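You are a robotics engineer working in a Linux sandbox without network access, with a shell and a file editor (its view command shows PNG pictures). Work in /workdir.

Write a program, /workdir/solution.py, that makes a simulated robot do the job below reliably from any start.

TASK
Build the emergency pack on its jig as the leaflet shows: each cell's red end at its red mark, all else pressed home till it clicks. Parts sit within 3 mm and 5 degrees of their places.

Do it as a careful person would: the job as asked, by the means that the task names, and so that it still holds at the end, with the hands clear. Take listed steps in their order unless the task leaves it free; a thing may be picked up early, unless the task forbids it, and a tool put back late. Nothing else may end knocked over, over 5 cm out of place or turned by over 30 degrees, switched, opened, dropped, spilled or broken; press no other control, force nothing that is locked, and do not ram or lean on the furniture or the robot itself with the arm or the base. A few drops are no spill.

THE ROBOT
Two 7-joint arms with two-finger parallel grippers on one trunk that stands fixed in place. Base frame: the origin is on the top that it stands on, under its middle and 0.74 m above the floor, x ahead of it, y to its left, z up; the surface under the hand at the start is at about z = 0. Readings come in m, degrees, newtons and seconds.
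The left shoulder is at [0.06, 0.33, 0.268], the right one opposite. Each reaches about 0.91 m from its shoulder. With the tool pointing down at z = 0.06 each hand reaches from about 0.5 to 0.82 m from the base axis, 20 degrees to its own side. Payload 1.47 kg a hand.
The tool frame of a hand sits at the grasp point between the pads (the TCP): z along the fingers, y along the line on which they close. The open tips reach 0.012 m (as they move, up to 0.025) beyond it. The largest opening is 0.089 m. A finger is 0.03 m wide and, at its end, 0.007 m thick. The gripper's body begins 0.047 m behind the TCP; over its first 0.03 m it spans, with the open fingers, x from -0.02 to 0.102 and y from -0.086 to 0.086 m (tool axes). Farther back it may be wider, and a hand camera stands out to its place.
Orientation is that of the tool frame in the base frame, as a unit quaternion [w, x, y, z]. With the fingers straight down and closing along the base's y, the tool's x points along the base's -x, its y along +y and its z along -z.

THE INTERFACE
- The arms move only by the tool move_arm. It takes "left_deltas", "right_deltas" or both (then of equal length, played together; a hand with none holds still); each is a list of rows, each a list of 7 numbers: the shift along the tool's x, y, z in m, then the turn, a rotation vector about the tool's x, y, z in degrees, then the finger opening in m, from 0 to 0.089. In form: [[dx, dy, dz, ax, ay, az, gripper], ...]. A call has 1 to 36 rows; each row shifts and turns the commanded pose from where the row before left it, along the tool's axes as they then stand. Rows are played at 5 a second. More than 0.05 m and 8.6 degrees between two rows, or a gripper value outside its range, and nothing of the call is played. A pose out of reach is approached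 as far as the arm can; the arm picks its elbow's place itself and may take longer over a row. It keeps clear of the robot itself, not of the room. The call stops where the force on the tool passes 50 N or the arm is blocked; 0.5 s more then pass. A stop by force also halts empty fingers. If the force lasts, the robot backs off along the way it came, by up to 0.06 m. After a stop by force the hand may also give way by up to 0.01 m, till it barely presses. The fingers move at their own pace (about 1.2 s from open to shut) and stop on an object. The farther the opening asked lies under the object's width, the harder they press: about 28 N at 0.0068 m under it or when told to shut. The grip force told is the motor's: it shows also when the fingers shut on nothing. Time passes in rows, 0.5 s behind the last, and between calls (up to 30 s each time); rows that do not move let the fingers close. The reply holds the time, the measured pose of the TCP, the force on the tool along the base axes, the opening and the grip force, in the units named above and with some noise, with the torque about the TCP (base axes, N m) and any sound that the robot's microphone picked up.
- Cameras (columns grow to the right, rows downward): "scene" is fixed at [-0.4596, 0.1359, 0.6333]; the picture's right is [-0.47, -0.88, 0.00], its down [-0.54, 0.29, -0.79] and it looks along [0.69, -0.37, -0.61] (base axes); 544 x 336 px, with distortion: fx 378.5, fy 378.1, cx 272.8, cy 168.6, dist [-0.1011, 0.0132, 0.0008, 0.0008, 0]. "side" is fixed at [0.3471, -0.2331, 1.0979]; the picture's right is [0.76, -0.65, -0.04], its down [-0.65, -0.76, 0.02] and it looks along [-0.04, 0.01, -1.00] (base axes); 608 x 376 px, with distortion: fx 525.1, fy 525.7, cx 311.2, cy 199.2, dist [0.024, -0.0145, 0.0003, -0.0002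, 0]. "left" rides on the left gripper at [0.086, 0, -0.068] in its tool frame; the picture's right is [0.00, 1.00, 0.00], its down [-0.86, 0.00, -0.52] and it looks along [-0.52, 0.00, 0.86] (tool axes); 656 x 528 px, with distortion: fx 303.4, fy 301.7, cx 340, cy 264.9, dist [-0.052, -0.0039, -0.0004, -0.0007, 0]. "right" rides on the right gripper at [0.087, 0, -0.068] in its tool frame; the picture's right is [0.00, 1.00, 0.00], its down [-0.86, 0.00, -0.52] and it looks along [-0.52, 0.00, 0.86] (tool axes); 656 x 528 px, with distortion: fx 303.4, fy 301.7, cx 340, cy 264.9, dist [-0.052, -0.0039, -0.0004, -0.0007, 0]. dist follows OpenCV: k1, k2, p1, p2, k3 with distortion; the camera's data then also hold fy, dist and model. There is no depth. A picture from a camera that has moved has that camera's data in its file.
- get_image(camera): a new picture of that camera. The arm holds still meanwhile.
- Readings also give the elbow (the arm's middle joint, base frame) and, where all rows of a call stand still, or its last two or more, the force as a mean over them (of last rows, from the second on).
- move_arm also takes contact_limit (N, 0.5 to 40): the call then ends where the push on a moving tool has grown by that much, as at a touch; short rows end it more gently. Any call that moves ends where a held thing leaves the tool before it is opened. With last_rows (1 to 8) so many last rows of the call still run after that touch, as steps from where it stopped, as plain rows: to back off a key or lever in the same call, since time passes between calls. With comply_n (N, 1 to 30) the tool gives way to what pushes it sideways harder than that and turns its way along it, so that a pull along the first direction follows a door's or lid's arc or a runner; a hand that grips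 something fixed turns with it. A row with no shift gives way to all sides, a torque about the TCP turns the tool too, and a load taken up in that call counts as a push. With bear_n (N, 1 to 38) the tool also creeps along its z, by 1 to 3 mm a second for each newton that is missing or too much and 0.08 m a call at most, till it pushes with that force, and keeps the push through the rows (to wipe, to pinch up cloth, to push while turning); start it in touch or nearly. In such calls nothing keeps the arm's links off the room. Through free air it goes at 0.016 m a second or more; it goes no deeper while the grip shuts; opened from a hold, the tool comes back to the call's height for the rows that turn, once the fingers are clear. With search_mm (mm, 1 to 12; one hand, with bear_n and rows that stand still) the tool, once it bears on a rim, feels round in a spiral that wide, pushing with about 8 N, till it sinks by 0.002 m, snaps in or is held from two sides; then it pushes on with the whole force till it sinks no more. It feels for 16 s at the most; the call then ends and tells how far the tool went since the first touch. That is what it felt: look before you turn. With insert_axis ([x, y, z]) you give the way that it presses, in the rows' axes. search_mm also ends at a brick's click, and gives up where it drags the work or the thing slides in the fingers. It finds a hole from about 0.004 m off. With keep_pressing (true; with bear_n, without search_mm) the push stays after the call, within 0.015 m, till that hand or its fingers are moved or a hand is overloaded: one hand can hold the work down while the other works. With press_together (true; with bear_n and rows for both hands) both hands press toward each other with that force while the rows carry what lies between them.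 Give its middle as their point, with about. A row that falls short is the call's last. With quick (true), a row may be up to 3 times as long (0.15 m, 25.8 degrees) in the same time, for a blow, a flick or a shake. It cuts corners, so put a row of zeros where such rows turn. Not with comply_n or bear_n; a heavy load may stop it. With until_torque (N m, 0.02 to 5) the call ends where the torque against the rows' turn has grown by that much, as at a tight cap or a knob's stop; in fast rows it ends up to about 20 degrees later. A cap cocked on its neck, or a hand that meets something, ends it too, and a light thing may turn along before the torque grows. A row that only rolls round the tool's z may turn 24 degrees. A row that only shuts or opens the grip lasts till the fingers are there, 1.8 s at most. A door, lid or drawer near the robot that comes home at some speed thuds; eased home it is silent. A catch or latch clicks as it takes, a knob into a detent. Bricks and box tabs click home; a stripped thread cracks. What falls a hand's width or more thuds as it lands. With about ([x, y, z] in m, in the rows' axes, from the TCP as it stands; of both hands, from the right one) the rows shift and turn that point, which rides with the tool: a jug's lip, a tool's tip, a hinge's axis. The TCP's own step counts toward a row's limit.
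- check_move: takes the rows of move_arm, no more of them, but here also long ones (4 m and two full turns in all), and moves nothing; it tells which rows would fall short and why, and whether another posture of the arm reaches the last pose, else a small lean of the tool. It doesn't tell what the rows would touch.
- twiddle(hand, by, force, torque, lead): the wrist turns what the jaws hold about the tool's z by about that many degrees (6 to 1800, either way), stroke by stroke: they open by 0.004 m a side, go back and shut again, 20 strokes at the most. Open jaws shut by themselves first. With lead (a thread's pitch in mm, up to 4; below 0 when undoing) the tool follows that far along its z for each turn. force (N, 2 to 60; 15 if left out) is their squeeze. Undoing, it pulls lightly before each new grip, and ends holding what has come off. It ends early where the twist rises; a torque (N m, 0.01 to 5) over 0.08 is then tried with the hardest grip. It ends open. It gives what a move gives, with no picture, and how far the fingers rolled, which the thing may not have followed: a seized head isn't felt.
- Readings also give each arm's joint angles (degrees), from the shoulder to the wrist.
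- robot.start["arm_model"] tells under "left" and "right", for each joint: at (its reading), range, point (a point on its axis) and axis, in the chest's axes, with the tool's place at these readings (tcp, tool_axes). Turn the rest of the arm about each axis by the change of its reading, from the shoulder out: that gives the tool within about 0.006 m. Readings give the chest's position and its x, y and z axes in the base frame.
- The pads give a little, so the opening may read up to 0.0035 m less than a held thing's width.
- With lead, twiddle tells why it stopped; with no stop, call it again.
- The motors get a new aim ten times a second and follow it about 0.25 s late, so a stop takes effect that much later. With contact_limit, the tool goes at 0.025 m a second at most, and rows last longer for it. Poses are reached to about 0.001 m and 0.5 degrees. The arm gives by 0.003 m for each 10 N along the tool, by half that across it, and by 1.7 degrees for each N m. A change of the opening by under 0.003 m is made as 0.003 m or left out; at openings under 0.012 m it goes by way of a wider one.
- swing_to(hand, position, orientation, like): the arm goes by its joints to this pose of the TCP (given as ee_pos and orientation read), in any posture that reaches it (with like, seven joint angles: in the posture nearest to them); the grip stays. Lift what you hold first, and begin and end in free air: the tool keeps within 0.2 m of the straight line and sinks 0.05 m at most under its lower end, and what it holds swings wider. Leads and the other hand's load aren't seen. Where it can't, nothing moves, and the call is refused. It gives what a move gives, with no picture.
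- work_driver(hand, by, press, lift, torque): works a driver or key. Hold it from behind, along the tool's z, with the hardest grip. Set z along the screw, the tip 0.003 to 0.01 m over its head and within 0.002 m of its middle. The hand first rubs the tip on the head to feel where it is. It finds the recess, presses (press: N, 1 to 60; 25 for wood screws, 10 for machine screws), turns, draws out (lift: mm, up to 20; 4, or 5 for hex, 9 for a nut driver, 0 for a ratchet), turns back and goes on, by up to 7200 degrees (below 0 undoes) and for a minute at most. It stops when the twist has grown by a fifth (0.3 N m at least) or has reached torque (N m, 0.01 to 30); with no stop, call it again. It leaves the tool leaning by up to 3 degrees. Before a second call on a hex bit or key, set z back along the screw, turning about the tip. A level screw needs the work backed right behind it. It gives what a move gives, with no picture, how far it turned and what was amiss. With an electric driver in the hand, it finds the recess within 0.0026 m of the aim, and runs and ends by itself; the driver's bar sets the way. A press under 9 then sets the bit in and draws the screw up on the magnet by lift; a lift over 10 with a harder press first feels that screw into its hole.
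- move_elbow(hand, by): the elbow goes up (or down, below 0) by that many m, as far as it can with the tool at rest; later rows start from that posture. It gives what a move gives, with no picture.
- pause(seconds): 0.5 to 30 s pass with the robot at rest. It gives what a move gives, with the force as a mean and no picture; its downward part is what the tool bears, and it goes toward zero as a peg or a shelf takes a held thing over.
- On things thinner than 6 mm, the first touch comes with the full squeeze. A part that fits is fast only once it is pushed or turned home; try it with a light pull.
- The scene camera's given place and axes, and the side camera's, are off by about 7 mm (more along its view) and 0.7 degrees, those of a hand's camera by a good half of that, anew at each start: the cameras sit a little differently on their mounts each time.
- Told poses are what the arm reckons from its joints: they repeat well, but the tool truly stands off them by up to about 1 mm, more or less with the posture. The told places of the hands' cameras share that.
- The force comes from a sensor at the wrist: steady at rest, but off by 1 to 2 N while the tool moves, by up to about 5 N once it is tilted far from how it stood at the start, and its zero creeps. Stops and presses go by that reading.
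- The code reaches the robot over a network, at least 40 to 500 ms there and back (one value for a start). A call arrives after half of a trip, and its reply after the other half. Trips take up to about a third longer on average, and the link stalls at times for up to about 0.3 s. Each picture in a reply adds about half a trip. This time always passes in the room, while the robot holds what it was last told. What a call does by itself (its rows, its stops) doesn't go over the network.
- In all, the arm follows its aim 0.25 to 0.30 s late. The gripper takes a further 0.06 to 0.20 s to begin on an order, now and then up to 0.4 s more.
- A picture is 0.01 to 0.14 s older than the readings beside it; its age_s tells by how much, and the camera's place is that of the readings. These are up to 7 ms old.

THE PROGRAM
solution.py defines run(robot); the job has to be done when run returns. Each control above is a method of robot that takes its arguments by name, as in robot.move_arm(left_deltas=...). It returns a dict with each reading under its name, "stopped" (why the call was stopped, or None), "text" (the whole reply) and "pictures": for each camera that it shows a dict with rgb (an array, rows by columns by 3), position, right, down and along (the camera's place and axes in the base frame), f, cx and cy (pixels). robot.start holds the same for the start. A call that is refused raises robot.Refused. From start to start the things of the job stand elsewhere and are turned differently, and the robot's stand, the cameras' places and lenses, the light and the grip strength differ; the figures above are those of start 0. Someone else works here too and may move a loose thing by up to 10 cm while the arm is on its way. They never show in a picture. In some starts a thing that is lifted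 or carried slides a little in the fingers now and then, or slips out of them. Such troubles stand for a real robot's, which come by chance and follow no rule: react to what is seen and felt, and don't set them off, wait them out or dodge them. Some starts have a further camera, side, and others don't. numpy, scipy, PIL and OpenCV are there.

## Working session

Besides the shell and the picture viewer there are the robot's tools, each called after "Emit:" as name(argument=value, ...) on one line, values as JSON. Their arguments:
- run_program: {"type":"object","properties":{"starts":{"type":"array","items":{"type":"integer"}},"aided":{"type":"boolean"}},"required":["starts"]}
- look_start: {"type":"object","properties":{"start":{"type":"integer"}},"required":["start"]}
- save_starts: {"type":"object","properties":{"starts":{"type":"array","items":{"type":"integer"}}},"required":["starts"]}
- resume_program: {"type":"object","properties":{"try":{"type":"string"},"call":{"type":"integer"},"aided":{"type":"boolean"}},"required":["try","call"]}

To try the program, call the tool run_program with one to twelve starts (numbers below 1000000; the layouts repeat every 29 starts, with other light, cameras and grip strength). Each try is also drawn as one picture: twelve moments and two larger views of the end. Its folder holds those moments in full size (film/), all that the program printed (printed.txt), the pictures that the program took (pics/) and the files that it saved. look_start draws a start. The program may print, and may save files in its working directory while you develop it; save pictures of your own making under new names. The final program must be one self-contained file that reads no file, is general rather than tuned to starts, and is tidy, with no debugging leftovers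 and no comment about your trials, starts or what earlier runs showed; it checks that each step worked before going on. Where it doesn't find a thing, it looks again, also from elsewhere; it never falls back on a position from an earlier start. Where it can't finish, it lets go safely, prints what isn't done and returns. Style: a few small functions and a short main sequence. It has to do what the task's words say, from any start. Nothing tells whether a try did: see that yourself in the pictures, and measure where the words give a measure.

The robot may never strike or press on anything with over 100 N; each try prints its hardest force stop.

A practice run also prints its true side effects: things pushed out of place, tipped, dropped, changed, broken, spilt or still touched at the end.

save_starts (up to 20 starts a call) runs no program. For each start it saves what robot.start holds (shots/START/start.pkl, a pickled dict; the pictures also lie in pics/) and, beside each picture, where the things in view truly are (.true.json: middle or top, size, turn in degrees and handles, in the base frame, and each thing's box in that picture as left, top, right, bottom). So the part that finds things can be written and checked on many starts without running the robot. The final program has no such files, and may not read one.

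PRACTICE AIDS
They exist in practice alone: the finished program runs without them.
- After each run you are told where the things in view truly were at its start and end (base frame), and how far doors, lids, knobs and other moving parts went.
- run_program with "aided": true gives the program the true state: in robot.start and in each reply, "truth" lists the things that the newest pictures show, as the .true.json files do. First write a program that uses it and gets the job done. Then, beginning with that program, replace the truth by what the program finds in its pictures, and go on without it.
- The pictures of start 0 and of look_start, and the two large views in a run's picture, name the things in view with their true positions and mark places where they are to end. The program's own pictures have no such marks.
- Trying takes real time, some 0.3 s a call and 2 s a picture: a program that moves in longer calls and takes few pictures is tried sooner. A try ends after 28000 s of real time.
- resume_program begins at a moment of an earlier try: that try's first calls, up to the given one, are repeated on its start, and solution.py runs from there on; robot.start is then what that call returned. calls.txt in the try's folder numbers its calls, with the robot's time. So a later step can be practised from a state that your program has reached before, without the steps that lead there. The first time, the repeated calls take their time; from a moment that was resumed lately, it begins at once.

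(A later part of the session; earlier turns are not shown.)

```bash
cd /workdir; cat src/f_plan.py src/g_work.py
```

```text
# ---------------------------------------------------------------- planning how to take and put a part

LIFT = .036
SLACK = .012  # how much wider than a part the fingers are opened
AWKWARD = 3.5  # the cost above which it pays to move a part to a better place first
TIP_FROM, TIP_TO = 15, -64  # the pitch of the hand in taking a part that lies on its side, and in standing it up

Plan = collections.namedtuple('Plan', 'purpose cost arm pose grasp width goal')


def pinch(point, yaw, pitch, floor, width, back=0.):
    """The tool with its fingertips over a point, or back from it toward the camera, their lowest corner at floor."""
    tips = shift(point[0], point[1], floor + .0143 * abs(np.sin(np.radians(pitch)))) @ turn(z=yaw) @ shift(x=-back)
    return tips @ down(0, pitch) @ shift(z=-tip_reach(width))


def span(thing, yaw):
    """How wide a thing is for fingers whose camera faces along yaw."""
    return np.ptp(moved(turn(z=-yaw) @ thing.pose, thing.kind.shape.corners)[:, 1])


def best_grasps(purpose, bench, thing, tools, width, extra=0., twins=(np.eye(4),)):
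    """For each arm that can take a thing with one of these tool poses, given for each of its twins, the best way."""
    others = [other for other in bench.things if other is not thing]
    for arm in bench.arms:
        cost = arm.costs(tools, width + SLACK, others, LIFT)[1] + (extra(arm) if callable(extra) else extra)
        if cost.min() < np.inf:
            pose = thing.pose @ twins[cost.argmin() * len(twins) // len(tools)]
            yield Plan(purpose, cost.min(), arm, pose, inverse(pose) @ tools[cost.argmin()], width, None)


def seating_plans(bench, thing, seat):
    """Ways to take an upright thing so that the same hold brings it into its seat."""
    kind = thing.kind
    ways = np.array(list(itertools.product((0, 180), (0, -12, 12), (0, -.04, .04, -.08, .08) if kind is CASE else [0])))
    grasps = np.array([pinch(kind.hold + (along, 0, 0), kind.facing + side, pitch, kind.hold[2], kind.width)
                       for side, pitch, along in ways])

    def at_seat(arm):
        cost = arm.costs(seat @ grasps, kind.width + SLACK, [], LIFT)[1] + abs(ways[:, 1:]) @ (1 / 8, 12)
        return np.tile(cost, len(kind.twins))

    tools = np.concatenate([thing.pose @ twin @ grasps for twin in kind.twins])
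    return best_grasps('seat', bench, thing, tools, kind.width, at_seat, kind.twins)


def tipping_plans(bench, thing):
    """Ways to take a small thing by the corners of the pads, so that a quarter turn brings its top further up."""
    top = thing.pose[:3, 2]
    for way in [top] if abs(top[2]) < .7 else [side * thing.pose[:3, axis] for axis in (0, 1) for side in (-1, 1)]:
        yaw = heading(-way)
        back = .0165 - span(thing, yaw + 90) / 2
        tools = [pinch(thing.middle, yaw, TIP_FROM, 1.3 * MM, span(thing, yaw), back)]
        yield from best_grasps('tip', bench, thing, tools, span(thing, yaw))


def moving_plans(bench, thing):
    """Ways to take a thing just to put it elsewhere: the hand may lean far, and be askew or off its middle."""
    kind = thing.kind
    floor = 1.5 * MM if kind.small else moved(thing.pose, kind.hold)[2] + 3.5 * MM * (kind is BOARD)
    corners = moved(thing.pose, kind.shape.corners)
    level = heading(thing.pose[:3, np.argmin(abs(thing.pose[2, :2]))])
    for skew in range(0, 180, 18):
        frame = turn(z=level + skew)
        solid = moved(inverse(frame), corners[corners[:, 2] > floor])
        middle, (length, width, _) = (solid.min(0) + solid.max(0)) / 2, np.ptp(solid, axis=0)
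        if width + SLACK < OPEN:
            offsets = (0, -.04, .04) if length > .1 else (0, -.005, .005)
            ways = np.array(list(itertools.product((0, 180), range(-60, 41, 10), offsets)))
            tools = [pinch(moved(frame, middle + (along, 0, 0)), level + skew + side, pitch, floor, width,
                           -np.clip(.3 * pitch, -9, 9) * MM) for side, pitch, along in ways]
            askew = abs(np.sin(np.radians(2 * skew))) * (len(kind.twins) < 12)
            yield from best_grasps('move', bench, thing, tools, width, abs(ways[:, 1:]) @ (1 / 40, .6 / offsets[2]) + 1.5 * askew)


def next_plans(bench, thing, seat):
    return sorted(seating_plans(bench, thing, seat) if thing.upright else tipping_plans(bench, thing),
                  key=lambda plan: plan.cost)


def with_goal(bench, thing, seat, plan, limit):
    """The plan with a free spot to put the thing on, from which the next step costs less than limit; or None."""
    tool, tipping = thing.pose @ plan.grasp, plan.purpose == 'tip'
    pitch = TIP_TO - TIP_FROM if tipping else 0
    posed = resting(thing.kind.shape, tool @ turn(y=-pitch) @ inverse(plan.grasp))[0]
    ended = resting(thing.kind.shape, tool @ turn(y=90 * tipping) @ inverse(plan.grasp))[0]
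    others = [other for other in bench.things if other is not thing]
    hand = hand_balls(plan.width + SLACK)
    hand = moved(posed @ plan.grasp, hand[moved(posed @ plan.grasp, hand[:, :3])[:, 2] - hand[:, 3] < .035, :3])
    random, squares = np.random.default_rng(bench.failures), bench.squares.reshape(-1, 3)
    squares = squares[abs(np.linalg.norm(squares[:, :2] - plan.arm.chain.foot, axis=1) - .48) < .24]
    spots = planar(*squares[random.integers(len(squares), size=4000), :2].T, random.uniform(0, 360, 4000))
    room = np.minimum(bench.openness(spots, moved(posed, thing.kind.shape.frame()), thing) - .02,
                      bench.openness(spots, hand, thing) - .012)
    places = spots[:, :3, 3]
    dislike = sum(np.linalg.norm(places - end, axis=1) for end in (thing.middle, bench.jig.middle))
    dislike += 4 * (.15 - clearance(balls_at(places + (0, 0, .1)), bench.tall, .15)) + 8 * np.maximum(0, .15 - places[:, 0])
    keep = np.flatnonzero(room > 0)[np.argsort((dislike + (.6 + bench.failures) * random.random(len(spots)))[room > 0])[:200]]
    if not len(keep):
        return None
    cost = plan.arm.costs(spots[keep] @ posed @ plan.grasp, plan.width + SLACK, others, LIFT)[1]
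    cost += 1.5 * dislike[keep] + np.maximum(0, 1 - room[keep] / .03)
    plans = []
    for rank, i in enumerate(np.argsort(cost)[:80]):
        if cost[i] < np.inf and not (plans and (rank > 12 or cost[i] > min(plan.cost for plan in plans) - .5)):
            then = [step.cost for step in next_plans(bench, Thing(thing.kind, spots[keep[i]] @ ended), seat)]
            plans += [plan._replace(cost=cost[i] + c, goal=spots[keep[i]] @ posed) for c in then[:1] if c < limit]
    return min(plans, key=lambda plan: plan.cost, default=None)


def choose_plan(bench, thing, seat):
    """How to go on with a thing: to its seat, upright, or to a better place."""
    direct = next_plans(bench, thing, seat)

    def options():
        yield from (plan for plan in direct if plan.cost < AWKWARD)
        moves = sorted(moving_plans(bench, thing), key=lambda plan: plan.cost)
        yield from sorted(direct + [plan._replace(cost=plan.cost + 1) for plan in moves[:6]], key=lambda plan: plan.cost)

    limit = direct[0].cost - .7 if thing.upright and direct else np.inf
    for plan in options():
        plan = plan if plan.purpose == 'seat' else with_goal(bench, thing, seat, plan, limit)
        if plan:
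            return plan
    bench.explore(bench.jig.middle)
    raise Trouble(f'no way was found to take the {thing.kind.name}')


# ---------------------------------------------------------------- taking and putting

def hover(arm, tool, height):
    """Swings to this height over a tool pose."""
    q, cost = arm.costs([tool], arm.opening, [], height, -1)
    if cost[0] == np.inf:
        raise Trouble(f'the {arm.name} arm cannot reach the place')
    arm.swing(q[0])


def take(bench, thing, plan):
    """Takes a thing as planned and lifts it."""
    arm, thing.pose = plan.arm, plan.pose
    arm.other.park()
    arm.grip(plan.width + SLACK)
    hover(arm, thing.pose @ plan.grasp, LIFT)
    thing.sure = False
    for _ in range(3):
        before, picture = thing.pose, arm.picture()
        pose, support = settle(thing, [picture], (10, 5, 3, 2), (3, 3, 0, 0, 0, 8 * (len(thing.kind.twins) < 12)))
        log('over', thing.kind.name, np.multiply(gap(before, pose), (1e3, 1)), support, agreement(picture, thing.kind, pose))  #dev
        if support < .4:
            raise Trouble(f'the {thing.kind.name} is no longer where it was seen')
        thing.pose = pose
        arm.line(raised(pose @ plan.grasp, LIFT - .012))
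        if gap(before, pose)[0] < 2.5 * MM:
            break
    log_truth(bench, thing)  #dev
    if arm.line(thing.pose @ plan.grasp, .004, contact_limit=6)['stopped']:
        raise Trouble(f'the fingers met something on the way to the {thing.kind.name}')
    arm.grip(0)
    if not (.006 if plan.purpose == 'move' else plan.width - 4.5 * MM) < arm.width < plan.width + 2 * MM:
        arm.grip(plan.width + SLACK)
        raise Trouble(f'the fingers did not close on the {thing.kind.name}')
    arm.load, arm.held, arm.holding = thing, inverse(arm.pose) @ thing.pose, arm.width
    bench.loose.remove(thing)
    bench.bare |= bench.footprint(thing)
    arm.rise(LIFT)


def release(arm, slack):
    """Lets go of the held thing; returns it with the pose it was left in."""
    thing, arm.load = arm.load, None
    thing.pose = arm.pose @ arm.held
    arm.grip(arm.width + slack)
    return thing


def put(bench, arm, goal):
    """Sets the held thing down on the bench."""
    tool = goal @ inverse(arm.held)
    hover(arm, tool, LIFT)
    if not arm.line(raised(tool, 3 * MM), .004, contact_limit=6)['stopped']:
        arm.line(raised(tool, -2 * MM), .0007, contact_limit=4)
    thing = release(arm, .008)
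    thing.sure = True
    bench.loose.append(thing)
    arm.rise(LIFT)


def clear_hands(bench):
    """Brings the hands up into free air, and puts what they hold back where it was taken."""
    for arm in bench.arms:
        if arm.pose[2, 3] < .09:
            arm.rise(.1 - arm.pose[2, 3], contact_limit=15)
        if arm.load:
            put(bench, arm, arm.load.pose)


# ---------------------------------------------------------------- seating

PLAY = 2.2 * MM  # a part that is this close above its seat has entered it


def measure_hold(arm, picture):
    """How the held thing sits in the fingers; it may have slid."""
    tool, around, fits = inverse(arm.mount @ arm.correction), shift(z=tip_reach(arm.width) - .006), []

    def held(x):
        return around @ nudge(x) @ inverse(around) @ arm.held

    for sigma, reaches in (((1.5, .5, .3, .3, 1.5, .5), (6, 3, 2)), ((4, .5, 4, .3, 6, .5), (24, 12, 6, 3, 2))):
        x, support = adjust([(picture, arm.load)], lambda x: [tool @ held(x)], sigma, reaches)
        log('hold', x, support)  #dev
        fits.append((support - .2 * len(fits), held(x)))
    support, pose = max(fits, key=lambda fit: fit[0])
    if support < .25:
        raise Trouble(f'the {arm.load.kind.name} is not in the fingers as it should be')
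    return pose


def measure_parent(bench, pictures, parent):
    """Where the pictures show the thing that the next part goes on; it has a little play on the jig."""
    things = list({bench.jig: 0, parent: 0})
    views = list(itertools.product(pictures, things))

    def pose(thing, x):
        return bench.jig.pose @ nudge(x) @ inverse(bench.jig.pose) @ thing.pose @ nudge(x[6:] * (thing is not bench.jig))

    x, support = adjust(views, lambda x: [inverse(picture.camera) @ pose(thing, x) for picture, thing in views],
                        (.7, .7, .6, .15, .15, .3, .5, .5, .1, 0, 0, .3), (6, 3, 2))
    log('parent', x, support)  #dev
    return pose(parent, x)


def line_up(bench, arm, step):
    """Brings the held part just over its seat; returns the pose of the tool with the part home."""
    parent, pictures = bench.parent(step), []
    tool = parent.pose @ step.seat @ inverse(arm.held)
    top = max(moved(thing.pose, thing.kind.shape.corners)[:, 2].max() for thing in (bench.jig, *bench.seated))
    height = top + .012 - (parent.pose @ step.seat)[2, 3]
    hover(arm, tool, height)
    for _ in range(3):
        pictures.append(arm.picture())
        before, arm.held = tool, measure_hold(arm, pictures[-1])
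        tool = measure_parent(bench, pictures, parent) @ step.seat @ inverse(arm.held)
        arm.line(raised(tool, height))
        if np.less(gap(before, tool), (2.5 * MM, 2)).all():
            break
    arm.line(raised(tool, step.kind.entry + 3 * MM), .004, contact_limit=5)
    log('aim', (inverse(tool) @ arm.pose)[:3, 3] * 1e3, rotation_vector(inverse(tool) @ arm.pose))  #dev
    return tool


def press(arm, tool, forces):
    """Presses harder and harder until there is a click, or the tool is past where the part would be home."""
    for force in forces:
        if not arm.clicked and arm.above(tool) > -2 * MM:
            arm.bear(force)
            log('press', force, (inverse(tool) @ arm.pose)[:3, 3] * 1e3, rotation_vector(inverse(tool) @ arm.pose))  #dev


def insert(arm, tool, kind):
    """Goes down with the held part, feels for its seat if it lands on a rim, and presses it in."""
    arm.line(raised(tool, -2 * MM), .001, contact_limit=3)
    touch = arm.pose
    log('touch', (inverse(tool) @ arm.pose)[:3, 3] * 1e3)  #dev
    press(arm, tool, (10, 17) if kind.clicks else (10,))
    if not arm.clicked and arm.above(touch) > -1.5 * MM and arm.above(tool) > PLAY:
        arm.bear(2)
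        arm.stay(4, bear_n=12, search_mm=4, insert_axis=(-arm.pose[2, :3]).tolist())
        log('search', (inverse(tool) @ arm.pose)[:3, 3] * 1e3, rotation_vector(inverse(tool) @ arm.pose))  #dev
        aside = (arm.pose - tool)[:2, 3]
        arm.line(shift(*aside * max(0, 1 - MM / np.linalg.norm(aside)), arm.above(tool)) @ tool)
    press(arm, tool, (24, 30, 36) if kind.clicks else ())
    arm.bear(18)
    log('home', (inverse(tool) @ arm.pose)[:3, 3] * 1e3, rotation_vector(inverse(tool) @ arm.pose))  #dev
    arm.bear(2)


def engaged(arm, tool, kind):
    """Whether the held part has entered its seat; it may instead have slid up between the fingers."""
    if arm.clicked:
        return True
    seat = tool @ arm.held
    arm.held = measure_hold(arm, arm.picture())
    log('engaged', (arm.pose @ arm.held - seat)[:3, 3] * 1e3)  #dev
    return (arm.pose @ arm.held - seat)[2, 3] < max(PLAY, kind.clicks * (kind.entry - 1.5 * MM))


def press_on_top(arm, tool, kind):
    """Presses a part that is only partly home with the shut fingertips, which cannot slip along it."""
    top = raised(tool, kind.shape.high[2] - kind.hold[2] + tip_reach(0) - tip_reach(kind.width))
    arm.line(raised(top, kind.entry + 4 * MM))
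    arm.grip(0)
    arm.line(raised(top, -2 * MM), .001, contact_limit=3)
    log('top touch', (inverse(top) @ arm.pose)[:3, 3] * 1e3)  #dev
    press(arm, top, (12, 20, 26, 32, 38) if kind.clicks else ())
    arm.bear(20)
    arm.bear(2)
    arm.rise(LIFT - .01)
    arm.grip(kind.width + SLACK)


def sits_well(bench, picture, thing, parent):
    """Whether a picture shows a part down in its place."""
    views = [(picture, each) for each in {bench.jig: 0, parent: 0, thing: 0}]
    around = shift(*thing.middle)

    def pose(each, x):
        return around @ nudge(x) @ nudge(x[6:] * (each is thing)) @ inverse(around) @ each.pose

    x, _ = adjust(views, lambda x: [inverse(picture.camera) @ pose(each, x) for _, each in views],
                  (.7, .7, .6, .15, .15, .3, .4, .4, 3, 2, 2, 1), (10, 5, 3, 2))
    support = adjust([(picture, thing)], lambda _: [inverse(picture.camera) @ pose(thing, x)], (1,), (2,))[1]
    log('sits', x[:6], x[6:], support, agreement(picture, thing.kind, pose(thing, x)))  #dev
    return support > .2 and x[8] < 2.5 and np.linalg.norm(x[9:]) < 5


def seat_part(bench, arm, step):
    """Puts the held part into its seat, presses it home and checks it."""
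    kind, parent, arm.clicked = step.kind, bench.parent(step), False
    for _ in range(3):
        tool = line_up(bench, arm, step)
        insert(arm, tool, kind)
        if engaged(arm, tool, kind):
            break
        arm.rise(.015)
    else:
        raise Trouble(f'the {kind.name} did not go into its seat')
    thing = release(arm, .005)
    arm.rise(LIFT)
    thing.pose = parent.pose @ step.seat
    bench.seated.append(thing)
    for attempt in range(3):
        if sits_well(bench, arm.picture(), thing, parent) and (arm.clicked or not kind.clicks):
            break
        if attempt < 2:
            press_on_top(arm, tool, kind)
    else:
        bench.doubts.append(f'the {kind.name} may not be home')
    log_truth(bench, thing)  #dev


# ---------------------------------------------------------------- the job

def fit_part(bench, step):
    """Finds the part for a step and seats it, standing it up or moving it first where that is needed."""
    bench.failures = 0
    for _ in range(12):
        try:
            clear_hands(bench)
            thing = bench.find(step.kind)
            plan = choose_plan(bench, thing, bench.parent(step).pose @ step.seat)
            log_plan(bench, thing, plan)  #dev
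            take(bench, thing, plan)
            if plan.purpose == 'seat':
                return seat_part(bench, plan.arm, step)
            put(bench, plan.arm, plan.goal)
        except Trouble as trouble:
            print(f'Trying again: {trouble}.')
            bench.failures += 1
            log_failure(bench, trouble)  #dev
    raise Trouble(f'the {step.kind.name} could not be fitted')


def prepare(bench):
    bench.find_jig()
    bench.make_room()
    bench.calibrate()
    bench.survey()


def withdraw(bench):
    """Leaves the hands empty and clear of the work."""
    with contextlib.suppress(Trouble):
        clear_hands(bench)
    for arm in bench.arms:
        with contextlib.suppress(Trouble):
            if arm.load:
                arm.rise(-arm.pose[2, 3], step=.004, contact_limit=5)
                release(arm, .008)
                arm.rise(LIFT)
            if arm.rest is not None:
                arm.park()


def run(robot):
    bench = Bench(robot)
    try:
        prepare(bench)
        for step in STEPS[len(bench.seated):]:
            log_state(bench)  #dev
            fit_part(bench, step)
    except Trouble as trouble:
        missing = ', '.join(step.kind.name for step in STEPS[len(bench.seated):])
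        bench.doubts.append(f'{trouble}, so these are not fitted: {missing}')
    withdraw(bench)
    print(f'Not done: {"; ".join(bench.doubts)}.' if bench.doubts else 'The pack is built.')
```

```bash
cd /workdir; cat src/b1_shape.py src/b2_see.py
```

```text
# ---------------------------------------------------------------- shapes

COLOURS = {'bench': (66, 97, 130), 'white': (205, 207, 203), 'grey': (118, 124, 126), 'black': (42, 43, 44),
           'red': (180, 58, 55), 'orange': (204, 118, 50), 'yellow': (200, 178, 62), 'green': (54, 139, 75),
           'lime': (105, 181, 88), 'olive': (55, 97, 64), 'blue': (40, 80, 170), 'wall': (78, 108, 106),
           'metal': (125, 135, 145), 'hidden': (1, 1, 1)}
CODE = {name: code for code, name in enumerate(COLOURS)}


def box(colour, x, y, z, bevel=0.):
    """A box between these limits, its edges bevelled."""
    corners = np.array(list(itertools.product(x, y, z)), float)
    inward = -bevel * np.sign(corners - corners.mean(0))
    return colour, np.concatenate([corners + inward * (1 - axis) for axis in np.eye(3)])


def drum(colour, x, y, *profile):
    """A round piece about an upright axis, from its (radius, height) pairs."""
    angles = np.arange(24) * np.pi / 12
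    return colour, np.array([(x + r * np.cos(a), y + r * np.sin(a), z) for r, z in profile for a in angles])


def patch(colour, x, y, z):
    return box(colour, x, y, (z, z + .05))


def spot(colour, x, y, radius, z):
    return drum(colour, x, y, (radius, z), (radius, z + .05))


def about(middle, size):
    return middle - size / 2, middle + size / 2


def crosses(eye, rays, low, high):
    """Which rays pass through the box between two corners."""
    with np.errstate(divide='ignore', invalid='ignore'):
        a, b = (low - eye) / rays, (high - eye) / rays
    return np.maximum(np.minimum(a, b).max(-1), 0) < np.maximum(a, b).min(-1)


class Shape:
    """A thing made of coloured convex pieces."""

    def __init__(self, *pieces):
        self.hulls = [ConvexHull(vertices * MM) for _, vertices in pieces]
        self.planes = [np.unique(hull.equations.round(7), axis=0) for hull in self.hulls]
        self.colours = np.array([CODE[colour] for colour, _ in pieces])
        self.corners = np.concatenate([hull.points for hull in self.hulls])
        self.low, self.high = self.corners.min(0), self.corners.max(0)
        self.middle, self.size = (self.low + self.high) / 2, self.high - self.low

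    def hit(self, pose, rays):
        """The depth and the piece that rays from the origin meet first; the shape is at pose."""
        eye, rays = inverse(pose)[:3, 3], rays @ pose[:3, :3]
        depth, piece = np.full(len(rays), np.inf), np.full(len(rays), -1)
        near = np.flatnonzero(crosses(eye, rays, self.low, self.high))
        with np.errstate(divide='ignore', invalid='ignore'):
            for index, planes in enumerate(self.planes if len(near) else []):
                slope = planes[:, :3] @ rays[near].T
                t = -(planes[:, :3] @ eye + planes[:, 3])[:, None] / slope
                enter, leave = np.where(slope < 0, t, 0).max(0), np.where(slope >= 0, t, np.inf).min(0)
                first = (enter < leave) & (enter > 0) & (enter < depth[near])
                depth[near[first]], piece[near[first]] = enter[first], index
        return depth, piece

    def edges(self):
        """Samples along all edges: their piece, place and direction, and the two faces that meet there."""
        samples = []
        for owner, hull in enumerate(self.hulls):
            for a, (corners, neighbours) in enumerate(zip(hull.simplices, hull.neighbors)):
                for k, b in enumerate(neighbours):
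                    if a < b and hull.equations[a, :3] @ hull.equations[b, :3] < .9999:
                        p, q = hull.points[np.delete(corners, k)]
                        length = np.linalg.norm(q - p)
                        count = int(min(length / MM + .6, 14 + length / MM / 4))
                        samples += [(owner, *(p + (q - p) * (n + .5) / count), *(q - p) / length,
                                     *hull.equations[[a, b]].ravel()) for n in range(count)]
        samples = np.array(samples)
        return samples[:, 0].astype(int), samples[:, 1:4], samples[:, 4:7], samples[:, 7:].reshape(-1, 2, 4)

    def skin(self):
        """Samples of the surface: their place, their outward direction times their area, and their colour."""
        scatter = self.middle + self.size * np.random.default_rng(0).uniform(-.48, .48, (1500, 3))
        samples = []
        for way in np.r_[np.eye(3), -np.eye(3)]:
            eye = self.middle + 20 * way
            depth, piece = self.hit(shift(*-eye), scatter - eye)
            for colour in np.unique(self.colours[piece[piece >= 0]]):
                found = np.flatnonzero((piece >= 0) & (self.colours[piece] == colour))
                area = len(found) / len(found[:20]) / abs(way @ self.size)
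                samples += [(*(eye + depth[i] * (scatter[i] - eye)), *way * area, colour) for i in found[:20]]
        samples = np.array(samples)
        return samples[:, :3], samples[:, 3:6], samples[:, 6].astype(int)

    def frame(self, margin=0., count=5):
        """Points along the edges of the box around the shape."""
        grid = np.array(list(itertools.product(np.linspace(-1, 1, count), repeat=3)))
        return self.middle + grid[(abs(grid) == 1).sum(1) > 1] * (self.size / 2 + margin)


# ---------------------------------------------------------------- pictures

PALETTE = np.array(list(COLOURS.values()), np.float32)
FAMILY = np.array([CODE[{'white': 'grey', 'lime': 'green', 'olive': 'green'}.get(name, name)] for name in COLOURS])


def chroma(rgb):
    return (rgb + .3) / (rgb.sum(-1, keepdims=True) + .9)


def balance(rgb):
    """A picture smoothed a little, with the blue of the bench brought to its known shade."""
    hue, saturation, value = cv2.split(cv2.cvtColor(rgb, cv2.COLOR_RGB2HSV))
    mat = rgb[(hue > 97) & (hue < 116) & (saturation > 80) & (value > 35)]
    gain = PALETTE[CODE['bench']] / np.median(mat, 0) if len(mat) > 2000 else 1
    return cv2.GaussianBlur((rgb * gain).astype(np.float32), (0, 0), .6)


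def classify(rgb):
    """The code of the nearest known colour for each pixel."""
    codes = np.uint8([CODE[name] for name in COLOURS if name not in ('white', 'black', 'blue', 'metal', 'hidden')])
    shares, known, light = chroma(rgb), chroma(PALETTE[codes]), rgb.mean(2)
    classes = codes[(shares @ known.T - (known ** 2).sum(1) / 2).argmax(2)]
    classes[(classes == CODE['bench']) & (shares[..., 2] - shares[..., 1] > .16)] = CODE['blue']
    dull = (classes == CODE['grey']) | (classes == CODE['wall'])
    classes[(light < 18) | dull & (light < 78)] = CODE['black']
    return classes


class Picture:
    """A picture with its camera. scene lists the known things in view; those in riders move with the camera."""

    def __init__(self, data, correction=np.eye(4)):
        self.rgb, self.told, self.scene, self.riders = balance(data['rgb']), shift(*data['position']), [], {}
        self.told[:3, :3] = Rotation.from_matrix(np.transpose([data['right'], data['down'], data['along']])).as_matrix()
        self.camera = self.told @ correction
        self.focal = np.array([data['f'], data.get('fy', data['f'])])
        self.centre = np.array([data['cx'], data['cy']])
        self.lens = np.array(data.get('dist', [0] * 5), float)
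        self.classes = classify(self.rgb)

    @property
    def eye(self):
        return self.camera[:3, 3]

    def pixels(self, local):
        """Where points given in the camera's frame show."""
        x, y = np.moveaxis(local[..., :2] / np.maximum(local[..., 2:], 1e-3), -1, 0)
        k1, k2, p1, p2, k3 = self.lens
        r2 = np.minimum(x * x + y * y, 3)
        k = 1 + r2 * (k1 + r2 * (k2 + r2 * k3))
        bent = [x * k + 2 * p1 * x * y + p2 * (r2 + 2 * x * x), y * k + p1 * (r2 + 2 * y * y) + 2 * p2 * x * y]
        return np.stack(bent, -1) * self.focal + self.centre

    def project(self, points):
        return self.pixels(moved(inverse(self.camera), points))

    def rays(self, pixels):
        """The directions of pixels in the camera's frame."""
        flat = (np.reshape(pixels, (-1, 1, 2)) - self.centre) / self.focal
        flat = cv2.undistortPointsIter(flat, np.eye(3), self.lens, None, None, (cv2.TERM_CRITERIA_COUNT, 12, 0))
        return np.c_[flat[:, 0], np.ones(len(flat))]

    def ground(self, pixels, height):
        """The points at this height that show at the pixels."""
        rays = self.rays(pixels) @ self.camera[:3, :3].T
        return self.eye + rays * ((height - self.eye[2]) / np.minimum(rays[:, 2:], -1e-3))

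    def inside(self, pixels, border=4):
        return ((pixels > border) & (pixels < np.subtract(self.rgb.shape[1::-1], border + 1))).all(-1)

    def colour_at(self, pixels):
        inside = self.inside(pixels, 0)
        x, y = np.moveaxis(np.where(inside[..., None], pixels + .5, 0).astype(int), -1, 0)
        return np.where(inside, self.classes[y, x], CODE['hidden'])

    def hide(self, covered):
        """Marks as hidden the pixels for whose rays (base frame) the function holds."""
        height, width = self.classes.shape
        grid = np.stack(np.meshgrid(np.arange(1.5, width, 4), np.arange(1.5, height, 4)), -1)
        rays = self.rays(grid) @ self.camera[:3, :3].T
        mask = covered(rays / np.linalg.norm(rays, axis=1)[:, None]).reshape(grid.shape[:2]).astype(np.uint8)
        self.classes[cv2.resize(mask, (width, height), interpolation=cv2.INTER_NEAREST) > 0] = CODE['hidden']

    def blobs(self, family):
        """The patches of a family of colours: their middles, and their areas as if they were on the bench."""
        mask = cv2.morphologyEx((FAMILY[self.classes] == family).astype(np.uint8), cv2.MORPH_OPEN, np.ones((2, 2)))
        _, _, stats, middles = cv2.connectedComponentsWithStats(mask)
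        for area, middle in zip(stats[1:, 4], middles[1:] - .5):
            if area > 12:
                sight = moved(inverse(self.camera), self.ground(middle, .01)[0])
                if np.linalg.norm(sight) < 1.6:
                    yield middle, area * sight[2] ** 3 / np.linalg.norm(sight) / self.focal.prod()

    def cast(self, pixels, thing, local):
        """For each pixel the depth, the colour and the piece of the thing (or -1) that the models show there."""
        rays = self.rays(pixels)
        depth, piece = thing.kind.shape.hit(local, rays)
        colour = np.where(piece < 0, CODE['bench'], thing.kind.shape.colours[piece])
        for other, pose in ({other: inverse(self.camera) @ other.pose for other in self.scene} | self.riders).items():
            if other is not thing:
                d, p = other.kind.shape.hit(pose, rays)
                nearer = d < depth - MM * (piece >= 0)
                depth[nearer], colour[nearer], piece[nearer] = d[nearer], other.kind.shape.colours[p[nearer]], -1
        return depth, colour, piece


def sample(image, pixels):
    pixels = pixels.astype(np.float32)
    return cv2.remap(image, pixels[..., 0], pixels[..., 1], cv2.INTER_LINEAR, borderMode=cv2.BORDER_REPLICATE)


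def outline(picture, thing, local):
    """The points of a thing that show as borders between colours, their normals and the colours on both sides."""
    owner, points, along, faces = thing.kind.shape.edges
    sides, placed = faces @ inverse(local)[:, 3], moved(local, points)
    index = np.flatnonzero(sides[:, 0] * sides[:, 1] < 0)
    index = index[picture.inside(picture.pixels(placed[index])) & (placed[index, 2] > .02)]
    if not len(index):
        return np.zeros((0, 3)), np.zeros((0, 2)), np.zeros((2, 0, 3))
    pixels = picture.pixels(placed[index])
    tangent = picture.pixels(placed[index] + along[index] @ local[:3, :3].T * MM) - pixels
    normal = tangent[:, ::-1] * (1, -1) / (np.linalg.norm(tangent, axis=1)[:, None] + 1e-9)
    found = picture.cast(np.r_[pixels - 1.5 * normal, pixels + 1.5 * normal], thing, local)
    depth, colour, piece = (np.reshape(v, (2, -1)) for v in found)
    own = piece == owner[index]
    keep = (own[0] != own[1]) & (colour[0] != colour[1]) & (colour != CODE['hidden']).all(0)
    keep &= np.where(own[0], depth[1], depth[0]) > placed[index, 2] - 2 * MM
    return points[index[keep]], normal[keep], PALETTE[colour[:, keep]]


def find_edges(picture, pixels, normals, colours, reach):
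    """How far along its normal each expected border lies in the picture, and how clear it is."""
    if not len(pixels):
        return np.zeros(0), np.zeros(0)
    steps = np.arange(-reach - 2, reach + 2.1, .5)
    lines = pixels[:, None] + steps[:, None] * normals[:, None]
    across = normals[:, None, ::-1] * (1, -1)
    profile = sum(sample(picture.rgb, lines + side * across) for side in (-1, 0, 1)) / 3
    slope = np.linalg.norm(profile[:, 2:] - profile[:, :-2], axis=2)[:, 2:-2]
    hue, light = (chroma(colours[1]) - chroma(colours[0]))[:, None], (colours[1] - colours[0]).mean(1)[:, None]
    size = np.linalg.norm(hue, axis=2)
    by_hue = ((chroma(profile[:, 6:]) - chroma(profile[:, :-6])) * hue).sum(2) / (.4 * size ** 2 + 1e-9)
    by_light = (abs(light) < 100) | ((profile[:, 6:] - profile[:, :-6]).sum(2) * light > 0)
    fitting = np.clip(np.where(size > .04, by_hue, by_light), 0, 1)[:, 1:-1]
    middle, each = slope[:, 1:-1], np.arange(len(pixels))
    score = ((middle >= slope[:, :-2]) & (middle > slope[:, 2:])) * fitting ** 2 * np.sqrt(middle)
    best = np.argmax(score * (1 - .3 * (steps[4:-4] / reach) ** 2), 1)
    before, top, after = (slope[each, best + k] for k in range(3))
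    offset = steps[4 + best] + .25 * np.clip((before - after) / np.minimum(before - 2 * top + after, -1e-6), -1, 1)
    return offset, np.clip(score[each, best] - 1.5, 0, 2) / 2


def adjust(views, place, sigma, reaches):
    """Fits parameters to the edges in pictures.

    views lists (picture, thing); place(x) gives the pose of each thing in its camera's frame; sigma says how far
    each parameter may be from 0. Returns the parameters and the share of the edges that agree with them.
    """
    x, free, support = np.zeros(len(sigma)), np.flatnonzero(sigma), 0.
    for reach in reaches:
        seen, clear = [], []
        for (picture, thing), local in zip(views, place(x)):
            points, normals, colours = outline(picture, thing, local)
            pixels = picture.pixels(moved(local, points))
            offset, weight = find_edges(picture, pixels, normals, colours, reach)
            seen.append((picture, points, normals, (pixels * normals).sum(1) + offset))
            clear.append(weight)
        clear = np.concatenate(clear)
        if len(clear) < 10:
            return x, 0.

        def misfit(x):
            return np.concatenate([(picture.pixels(moved(local, points)) * normals).sum(1) - found
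                                   for (picture, points, normals, found), local in zip(seen, place(x))])

        error = misfit(x)
        J = np.stack([(misfit(x + .01 * np.eye(len(x))[k]) - error) / .01 for k in free], 1)
        dx, prior = np.zeros(len(free)), 1 / np.array(sigma, float)[free] ** 2
        for width in np.geomspace(reach, max(.5, reach / 5), 6):
            weight = clear / (1 + ((error + J @ dx) / width) ** 2) ** 2
            dx = -np.linalg.solve((J.T * weight) @ J + np.diag(prior), (J.T * weight) @ error + prior * x[free])
        x[free] += dx
        support = np.mean((clear > .1) / (1 + (error + J @ dx) ** 4))
    return x, support


def settle(thing, pictures, reaches=(5, 3, 2), sigma=(3, 3, 0, 0, 0, 8)):
    """The pose of a thing on the bench that fits the pictures best, and how well it does."""
    around = shift(*thing.middle)

    def pose(x):
        return around @ nudge(x) @ inverse(around) @ thing.pose

    x, support = adjust([(picture, thing) for picture in pictures],
                        lambda x: [inverse(picture.camera) @ pose(x) for picture in pictures], sigma, reaches)
    return pose(x), support
```

```bash
cd /workdir; cat src/b3_parts.py src/b4_find.py
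```

```text
# ---------------------------------------------------------------- the parts and their places

def resting(shape, *turns):
    """The poses in which a shape lies on the bench after these turns, its middle over the origin."""
    poses = [shift(*-moved(T, shape.middle)) @ T for T in turns]
    return [raised(T, -moved(T, shape.corners)[:, 2].min()) for T in poses]


class Kind:
    """A kind of thing. It is recognised by its mark colour, and looks the same after its twin turns.

    It is held over the point hold (x, y, lowest fingertip height), across width, with the camera facing along
    facing. It first meets its seat entry millimetres above it; a push fit clicks, the others drop in.
    socket is the size of the hole in its bottom.
    """

    def __init__(self, name, mark, pieces, hold=(0, 0, 0), facing=0, width=0, entry=0, clicks=False, twins=(0,),
                 socket=None):
        self.name, self.mark, self.shape, self.socket = name, CODE[mark], Shape(*pieces), socket
        self.hold, self.facing, self.width, self.entry = np.multiply(hold, MM), facing, width * MM, entry * MM
        self.clicks, self.twins = clicks, [turn(z=angle) for angle in twins]
        self.small = self.shape.size.max() < .025
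        falls = [turn(x=90), turn(y=90), turn(x=180)] if self.small else []
        self.rests = resting(self.shape, turn(), *falls)


def brick(name, colour, size, socket, hold, facing, *marks):
    body = box(colour, about(0, size[0]), about(0, size[1]), (0, size[2]), .7)
    return Kind(name, colour, [body, *marks], hold, facing, size[0 if facing else 1], 6.4, True, (0, 180), socket)


def knob(name, colour, stem):
    pieces = [drum(colour, 0, 0, (7.9, 3), (7.9, 11.7), (5.8, 13.8)), drum(colour, 0, 0, (stem, 0), (stem, 3))]
    return Kind(name, colour, pieces, (0, 0, 4.5), 0, 16, 3.4, True, range(0, 360, 30))


def hood(colour, half, closed):
    """The walls of the lid and of the cover, closed at one end."""
    return [box(colour, (-half, half), (-28.9, 28.9), (27.5, 29.9)),
            box(colour, (closed * (half - 2.5), closed * half), (-28.9, 28.9), (0, 29.9)),
            *[box(colour, (-half, half), (side * 26.5, side * 28.9), (0, 29.9)) for side in (-1, 1)]]


BAYS = ((34.25, 1), (68.5, -1), (102.75, 1))
JIG = Kind('jig', 'grey', [patch('grey', (-159.5, 159.5), (-49.5, 49.5), 8.7),
                           *[drum('yellow', x, 10, (3, 10), (3, 16.2), (1.2, 19.6)) for x in (-135, 135)]])
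JIG.rests = [np.eye(4)]
LEAFLET = Kind('leaflet', 'grey', [patch('white', (-210, 210), (0, 326), 0)])
LEAN = turn(x=54)
CASE = Kind('case', 'red', [
    box('white', (-128, 128), (-29, 29), (0, 3.7)), box('white', (-142, 142), (1, 19), (0, 3.6)),
    *[box('white', (-125, 125), (23 * side, 26 * side), (1, 10.7)) for side in (-1, 1)],
    *[box('white', (122 * side, 125 * side), (-26, 26), (1, 10.7)) for side in (-1, 1)],
    *[box('white', about(x + side, 2.5), (-16, 16), (1, 16)) for x, _ in BAYS for side in (-13.25, 13.25)],
    *[patch('red', about(x, 16), about(14.8 * side, 10.2), 3.7) for x, side in BAYS]], (5, 0, 5), 0, 52, 9.6)
BOARD = Kind('board', 'yellow', [
    box('olive', (-53, 53), (-22, 22), (0, 1.6)),
    patch('orange', about(-42, 15.3), about(11.2, 20.4), 1.6), box('black', about(-42, 5.6), about(11.2, 11), (1, 7.6)),
    patch('lime', about(-42, 15.3), about(-11.2, 20.4), 1.6), box('black', about(-42, 5.6), about(-11.2, 8), (1, 7.6)),
    patch('blue', about(-5, 18.2), about(10.5, 18.4), 1.6), box('black', about(-5, 9.6), about(10.5, 8.3), (1, 7.6)),
    patch('red', about(-5, 20.2), about(-13, 13.1), 1.6), box('black', about(-5, 11), about(-13, 3.9), (1, 7.6)),
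    *[box('yellow', (20, 38), (2.5 * side, 10 * side), (1.6, 18.5), .8) for side in (-1, 1)],
    box('black', (19.8, 38.2), (-3.45, 3.45), (1.6, 18.8)),
    *[drum('black', 46, y, (3.7, 1.6), (3.7, 10.4)) for y in (-4, -14)]], (25, 0, 8), 0, 20, 6.5)
FUSE = brick('fuse', 'red', (19, 11, 16), (11.5, 4.5), (0, 0, 6), 0, patch('white', (-4.5, 4.5), (-1.6, 1.6), 16))
RELAY = brick('relay', 'blue', (17, 16, 16.7), (10, 9), (0, 6, 6), 90, patch('white', (-5.5, 5.5), (-4, 4), 16.7))
GREEN = brick('green terminal', 'lime', (13, 16, 16), (6, 8.5), (0, 2, 6), 90,
              *[spot('metal', 0, y, 2.2, 16) for y in (-4, 4)])
ORANGE = brick('orange terminal', 'orange', (13, 19, 16), (6, 11.5), (0, 4, 6), 90,
               *[spot('metal', 0, y, 2.2, 16) for y in (-6, 0, 6)])
CORD = brick('cord grip', 'black', (12, 18, 17), (6, 10), (0, 4, 10), 90)
CELL = Kind('cell', 'yellow', [(colour, points[:, [1, 2, 0]] + (0, 0, 11.5)) for colour, points in (
    drum('yellow', 0, 0, (10.2, -21.2), (11.45, -20), (11.45, 11)), spot('metal', 0, 0, 5, 21.2),
    drum('red', 0, 0, (11.45, 11), (11.45, 20), (10.2, 21.2)))], (0, 0, 9), 0, 43, 13)
CELL.twins = [shift(z=.0115) @ turn(y=angle) @ shift(z=-.0115) for angle in (0, -15, 15, -30, 30)]
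CELL.rests = [raised(CELL.rests[0], 3.5 * MM), CELL.rests[0]]
LID = Kind('lid', 'green', [*hood('white', 96, 1), patch('green', (-10, 90), (-23, 23), 29.9),
                            *[spot(colour, x, 0, 10.5, 29.9) for colour, x in (('red', -70), ('green', -35))],
                            *[spot('white', x, 0, 8.3, 29.95) for x in (-70, -35)]], (5, 0, 10), 0, 58, 7, True)
COVER = Kind('cover', 'yellow', [*hood('grey', 30, -1), ('yellow', np.array([
    (x, y, z) for x, y in ((-14.1, -11.9), (14.1, -11.9), (0, 13.8)) for z in (29.9, 29.95)]))], (0, 0, 10), 0, 58, 7, True)
LENS, BUTTON = knob('lens', 'green', 3.5), knob('button', 'red', 4.5)


Step = collections.namedtuple('Step', 'kind parent seat')


def step(kind, parent, x, y, z, yaw=0):
    return Step(kind, parent, shift(x * MM, y * MM, z * MM) @ turn(z=yaw))


# The leaflet's steps: each part, what it goes on, and where. On the jig, x runs from the terminals to the cells.
STEPS = [step(CASE, JIG, 0, 0, 10), step(BOARD, CASE, -42, 0, 6),
         step(FUSE, BOARD, -5, -13, 1.6), step(RELAY, BOARD, -5, 10.5, 1.6),
         step(GREEN, BOARD, -42, -11.2, 1.6, 180), step(ORANGE, BOARD, -42, 11.2, 1.6),
         step(CORD, CASE, -111, -11.75, 4, 180), step(CORD, CASE, -111, 11.75, 4),
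         *[step(CELL, CASE, x, 0, 3.7, 90 - 90 * side) for x, side in BAYS],
         step(LID, CASE, 32, 0, 3.7), step(COVER, CASE, -98, 0, 3.7),
         step(LENS, LID, -35, 0, 26.5), step(BUTTON, LID, -70, 0, 26.5)]
KINDS = sorted({step.kind.name: step.kind for step in STEPS}.values(), key=lambda kind: -kind.shape.size.max())


class Thing:
    """A thing where it was last seen, from how far, and how well it matched."""

    def __init__(self, kind, pose, distance=0., score=1.):
        self.kind, self.pose, self.distance, self.score, self.sure = kind, pose, distance, score, False

    @property
    def middle(self):
        return moved(self.pose, self.kind.shape.middle)

    @property
    def upright(self):
        return self.pose[2, 2] > .8

    @property
    def merit(self):
        return self.score - self.distance + .3 * self.sure + .3 * (not self.kind.small)

    def block(self):
        return block(self.pose @ shift(*self.kind.shape.middle), self.kind.shape.size / 2)


# ---------------------------------------------------------------- finding things in a picture

LIKENESS = .75 * (FAMILY[:, None] == FAMILY) + .25 * np.eye(len(COLOURS))
LIKENESS[CODE['white'], CODE['grey']] = 1
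LIKENESS[[CODE['grey'], CODE['white'], CODE['black']], [CODE['black'], CODE['black'], CODE['grey']]] = .5
LIKENESS[CODE['metal'], [CODE[name] for name in ('grey', 'bench', 'wall', 'black')]] = 1
LIKENESS[:, CODE['hidden']] = .45


def agreement(picture, kind, poses):
    """How well the colours on and around a thing at each of the poses agree with the picture, from 0 to 1."""
    shape, local = kind.shape, inverse(picture.camera) @ np.reshape(poses, (-1, 4, 4))
    points, areas, colours = shape.skin
    ring = shape.frame(2.5 * MM + .015 * shape.size.max())
    R, t = local[:, :3, :3], local[:, None, :3, 3]
    seen = picture.colour_at(picture.pixels(np.r_[points, ring] @ R.transpose(0, 2, 1) + t))
    eye = -t @ R
    weight = np.maximum(((eye - points) * areas).sum(2), 0)
    groups = colours[:, None] == np.unique(colours)
    shares = weight @ groups + 1e-9
    matches = (weight * LIKENESS[colours, seen[:, :len(points)]]) @ groups / shares
    shares = np.sqrt(shares / shares.sum(1, keepdims=True))
    around = np.full(len(COLOURS), .1)
    around[[CODE[name] for name in ('bench', 'wall', 'hidden', 'black')]] = 1, .7, .6, .5 + .5 * (kind is CELL)
    around[FAMILY == FAMILY[kind.mark]] = 0
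    free = ~crosses(eye, ring - eye, shape.low - MM, shape.high + MM)
    clear = (free * around[seen[:, len(points):]]).sum(1) / (free.sum(1) + 1e-9)
    return np.exp((shares * np.log(matches + .03)).sum(1) / shares.sum(1)) * clear


def planar(x, y, yaw):
    """Poses along the bench, for many places at once."""
    x, y, yaw = np.broadcast_arrays(x, y, np.radians(yaw))
    T = np.tile(np.eye(4), (yaw.size, 1, 1))
    T[:, 0, 3], T[:, 1, 3], T[:, 1, 0], T[:, 0, 0] = x.ravel(), y.ravel(), np.sin(yaw).ravel(), np.cos(yaw).ravel()
    T[:, 0, 1], T[:, 1, 1] = -T[:, 1, 0], T[:, 0, 0]
    return T


def climb(rate, poses, spread, rounds=4):
    """The best pose near the given ones, by scattering ever closer around those that rate highest."""
    random = np.random.default_rng(0)
    for narrowing in .6 ** np.arange(rounds):
        best = np.repeat(poses[np.argsort(-rate(poses))[:4]], 12, 0)
        steps = random.normal(0, narrowing, (3, len(best))) * (np.arange(len(best)) % 12 > 0)
        poses = best @ planar(steps[0] * spread, steps[1] * spread / 2, steps[2] * 6)
    rates = rate(poses)
    return poses[rates.argmax()], rates.max()


def match(picture, kind, rest, pixel):
    """The thing of this kind that agrees best with the picture, given that a mark of it shows at the pixel."""
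    shape, poses = kind.shape, []
    yaws = np.arange(0, 360, 15 if kind.small else 6)
    for hull in itertools.compress(shape.hulls[:1] if kind.small else shape.hulls, shape.colours == kind.mark):
        mark = moved(rest, hull.points.mean(0))
        poses.append(planar(*picture.ground(pixel, mark[2])[0, :2], yaws) @ shift(-mark[0], -mark[1]))
    pose, score = climb(lambda poses: agreement(picture, kind, poses @ rest), np.concatenate(poses),
                        .08 * shape.size.max(), 2 if kind.small else 5)
    return Thing(kind, pose @ rest, np.linalg.norm(pose[:3, 3] - picture.eye), score)


def shows(picture, thing, pixel, margin=3 * MM):
    """Whether the pixel lies on a thing."""
    local, shape = inverse(thing.pose) @ picture.camera, thing.kind.shape
    return crosses(local[:3, 3], picture.rays(pixel)[0] @ local[:3, :3].T, shape.low - margin, shape.high + margin)


def candidates(picture, kind, taken):
    """The things of one kind that the patches of its mark colour may belong to, outside the things taken."""
    marked = max(hull.area for hull in itertools.compress(kind.shape.hulls, kind.shape.colours == kind.mark))
    for pixel, area in picture.blobs(FAMILY[kind.mark]):
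        if .04 * marked < area < marked and not any(shows(picture, thing, pixel) for thing in taken):
            things = [match(picture, kind, rest, pixel) for rest in kind.rests[:3]]
            for thing in things:
                if thing.score > .3 and not kind.small:
                    thing.pose, support = settle(thing, [picture], (16, 8, 4, 2), (8, 8, 0, 0, 0, 8))
                    thing.score = (agreement(picture, kind, thing.pose)[0] + support) / 2
            thing = max(things, key=lambda thing: thing.score + .04 * (thing is things[0]))
            if thing.score > .5:
                yield thing


def detect(picture, kinds, known):
    """The things of these kinds that a picture shows beside the known ones; the large ones are found first."""
    found = list(known)
    for small in (False, True):
        things = [thing for kind in kinds if kind.small == small for thing in candidates(picture, kind, found)]
        for thing in sorted(things, key=lambda thing: -thing.score):
            if not any(overlap(thing, other) for other in found):
                found.append(thing)
    return found[len(known):]


def overlap(a, b):
    """Whether two things would take up the same room."""
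    return any((abs(moved(inverse(p.pose), q.middle) - p.kind.shape.middle) < p.kind.shape.size / 2 + 5 * MM).all()
               for p, q in ((a, b), (b, a)))


def socket_evidence(thing, picture):
    """Up to 1 where a picture shows the socket of a brick as expected, down to -1 where it should and does not."""
    if thing.kind.socket is None:
        return 0.
    sight = moved(inverse(thing.pose), picture.eye)
    facing = np.clip((-sight[2] / np.linalg.norm(sight) - .15) / .2, 0, 1)
    grid = np.array([(x, y, 0) for x in (-1, -.5, 0, .5, 1) for y in (-1, -.5, 0, .5, 1)])
    hole, face = np.multiply((*thing.kind.socket, 0), MM / 2), thing.kind.shape.size / 2
    points = np.stack([grid * hole * .6, grid / np.maximum(abs(grid).max(1), .1)[:, None] * (hole + face) / 2])
    pixels = picture.project(moved(thing.pose, points))
    if (picture.colour_at(pixels) == CODE['hidden']).any():
        return 0.
    inner, rim = sample(picture.rgb, pixels).max(2).astype(float)
    return facing * np.clip((.84 - np.percentile(inner, 75) / (np.percentile(rim, 40) + 1)) / .1, -1, 1)


def identify(kinds, pictures, middle, expected):
    """The ways in which a small thing near a point may lie, the likeliest first, without repeats."""
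    first, guesses = pictures[0], []
    for kind in kinds:
        for rest in kind.rests:
            start = match(first, kind, rest, first.project(middle))
            for yaw in (0, 90, 180, 270):
                thing = Thing(kind, spun(start.pose, start.middle, yaw=yaw))
                if not any(alike(thing, other) for other in guesses):
                    thing.pose, support = settle(thing, pictures, (10, 5, 3, 2))
                    thing.score = support + np.mean([agreement(picture, kind, thing.pose) for picture in pictures])
                    evidence = [socket_evidence(thing, picture) for picture in pictures]
                    thing.score += .3 * max(evidence, key=abs) + .25 * min(0, thing.pose[2, 2])
                    thing.score += .2 * (expected.sure and alike(thing, expected))
                    guesses.append(thing)
    guesses.sort(key=lambda thing: -thing.score)
    return [thing for i, thing in enumerate(guesses) if not any(alike(thing, other) for other in guesses[:i])]


def alike(a, b):
    return a.kind is b.kind and any(gap(a.pose @ twin, b.pose)[1] < 20 for twin in a.kind.twins)
```

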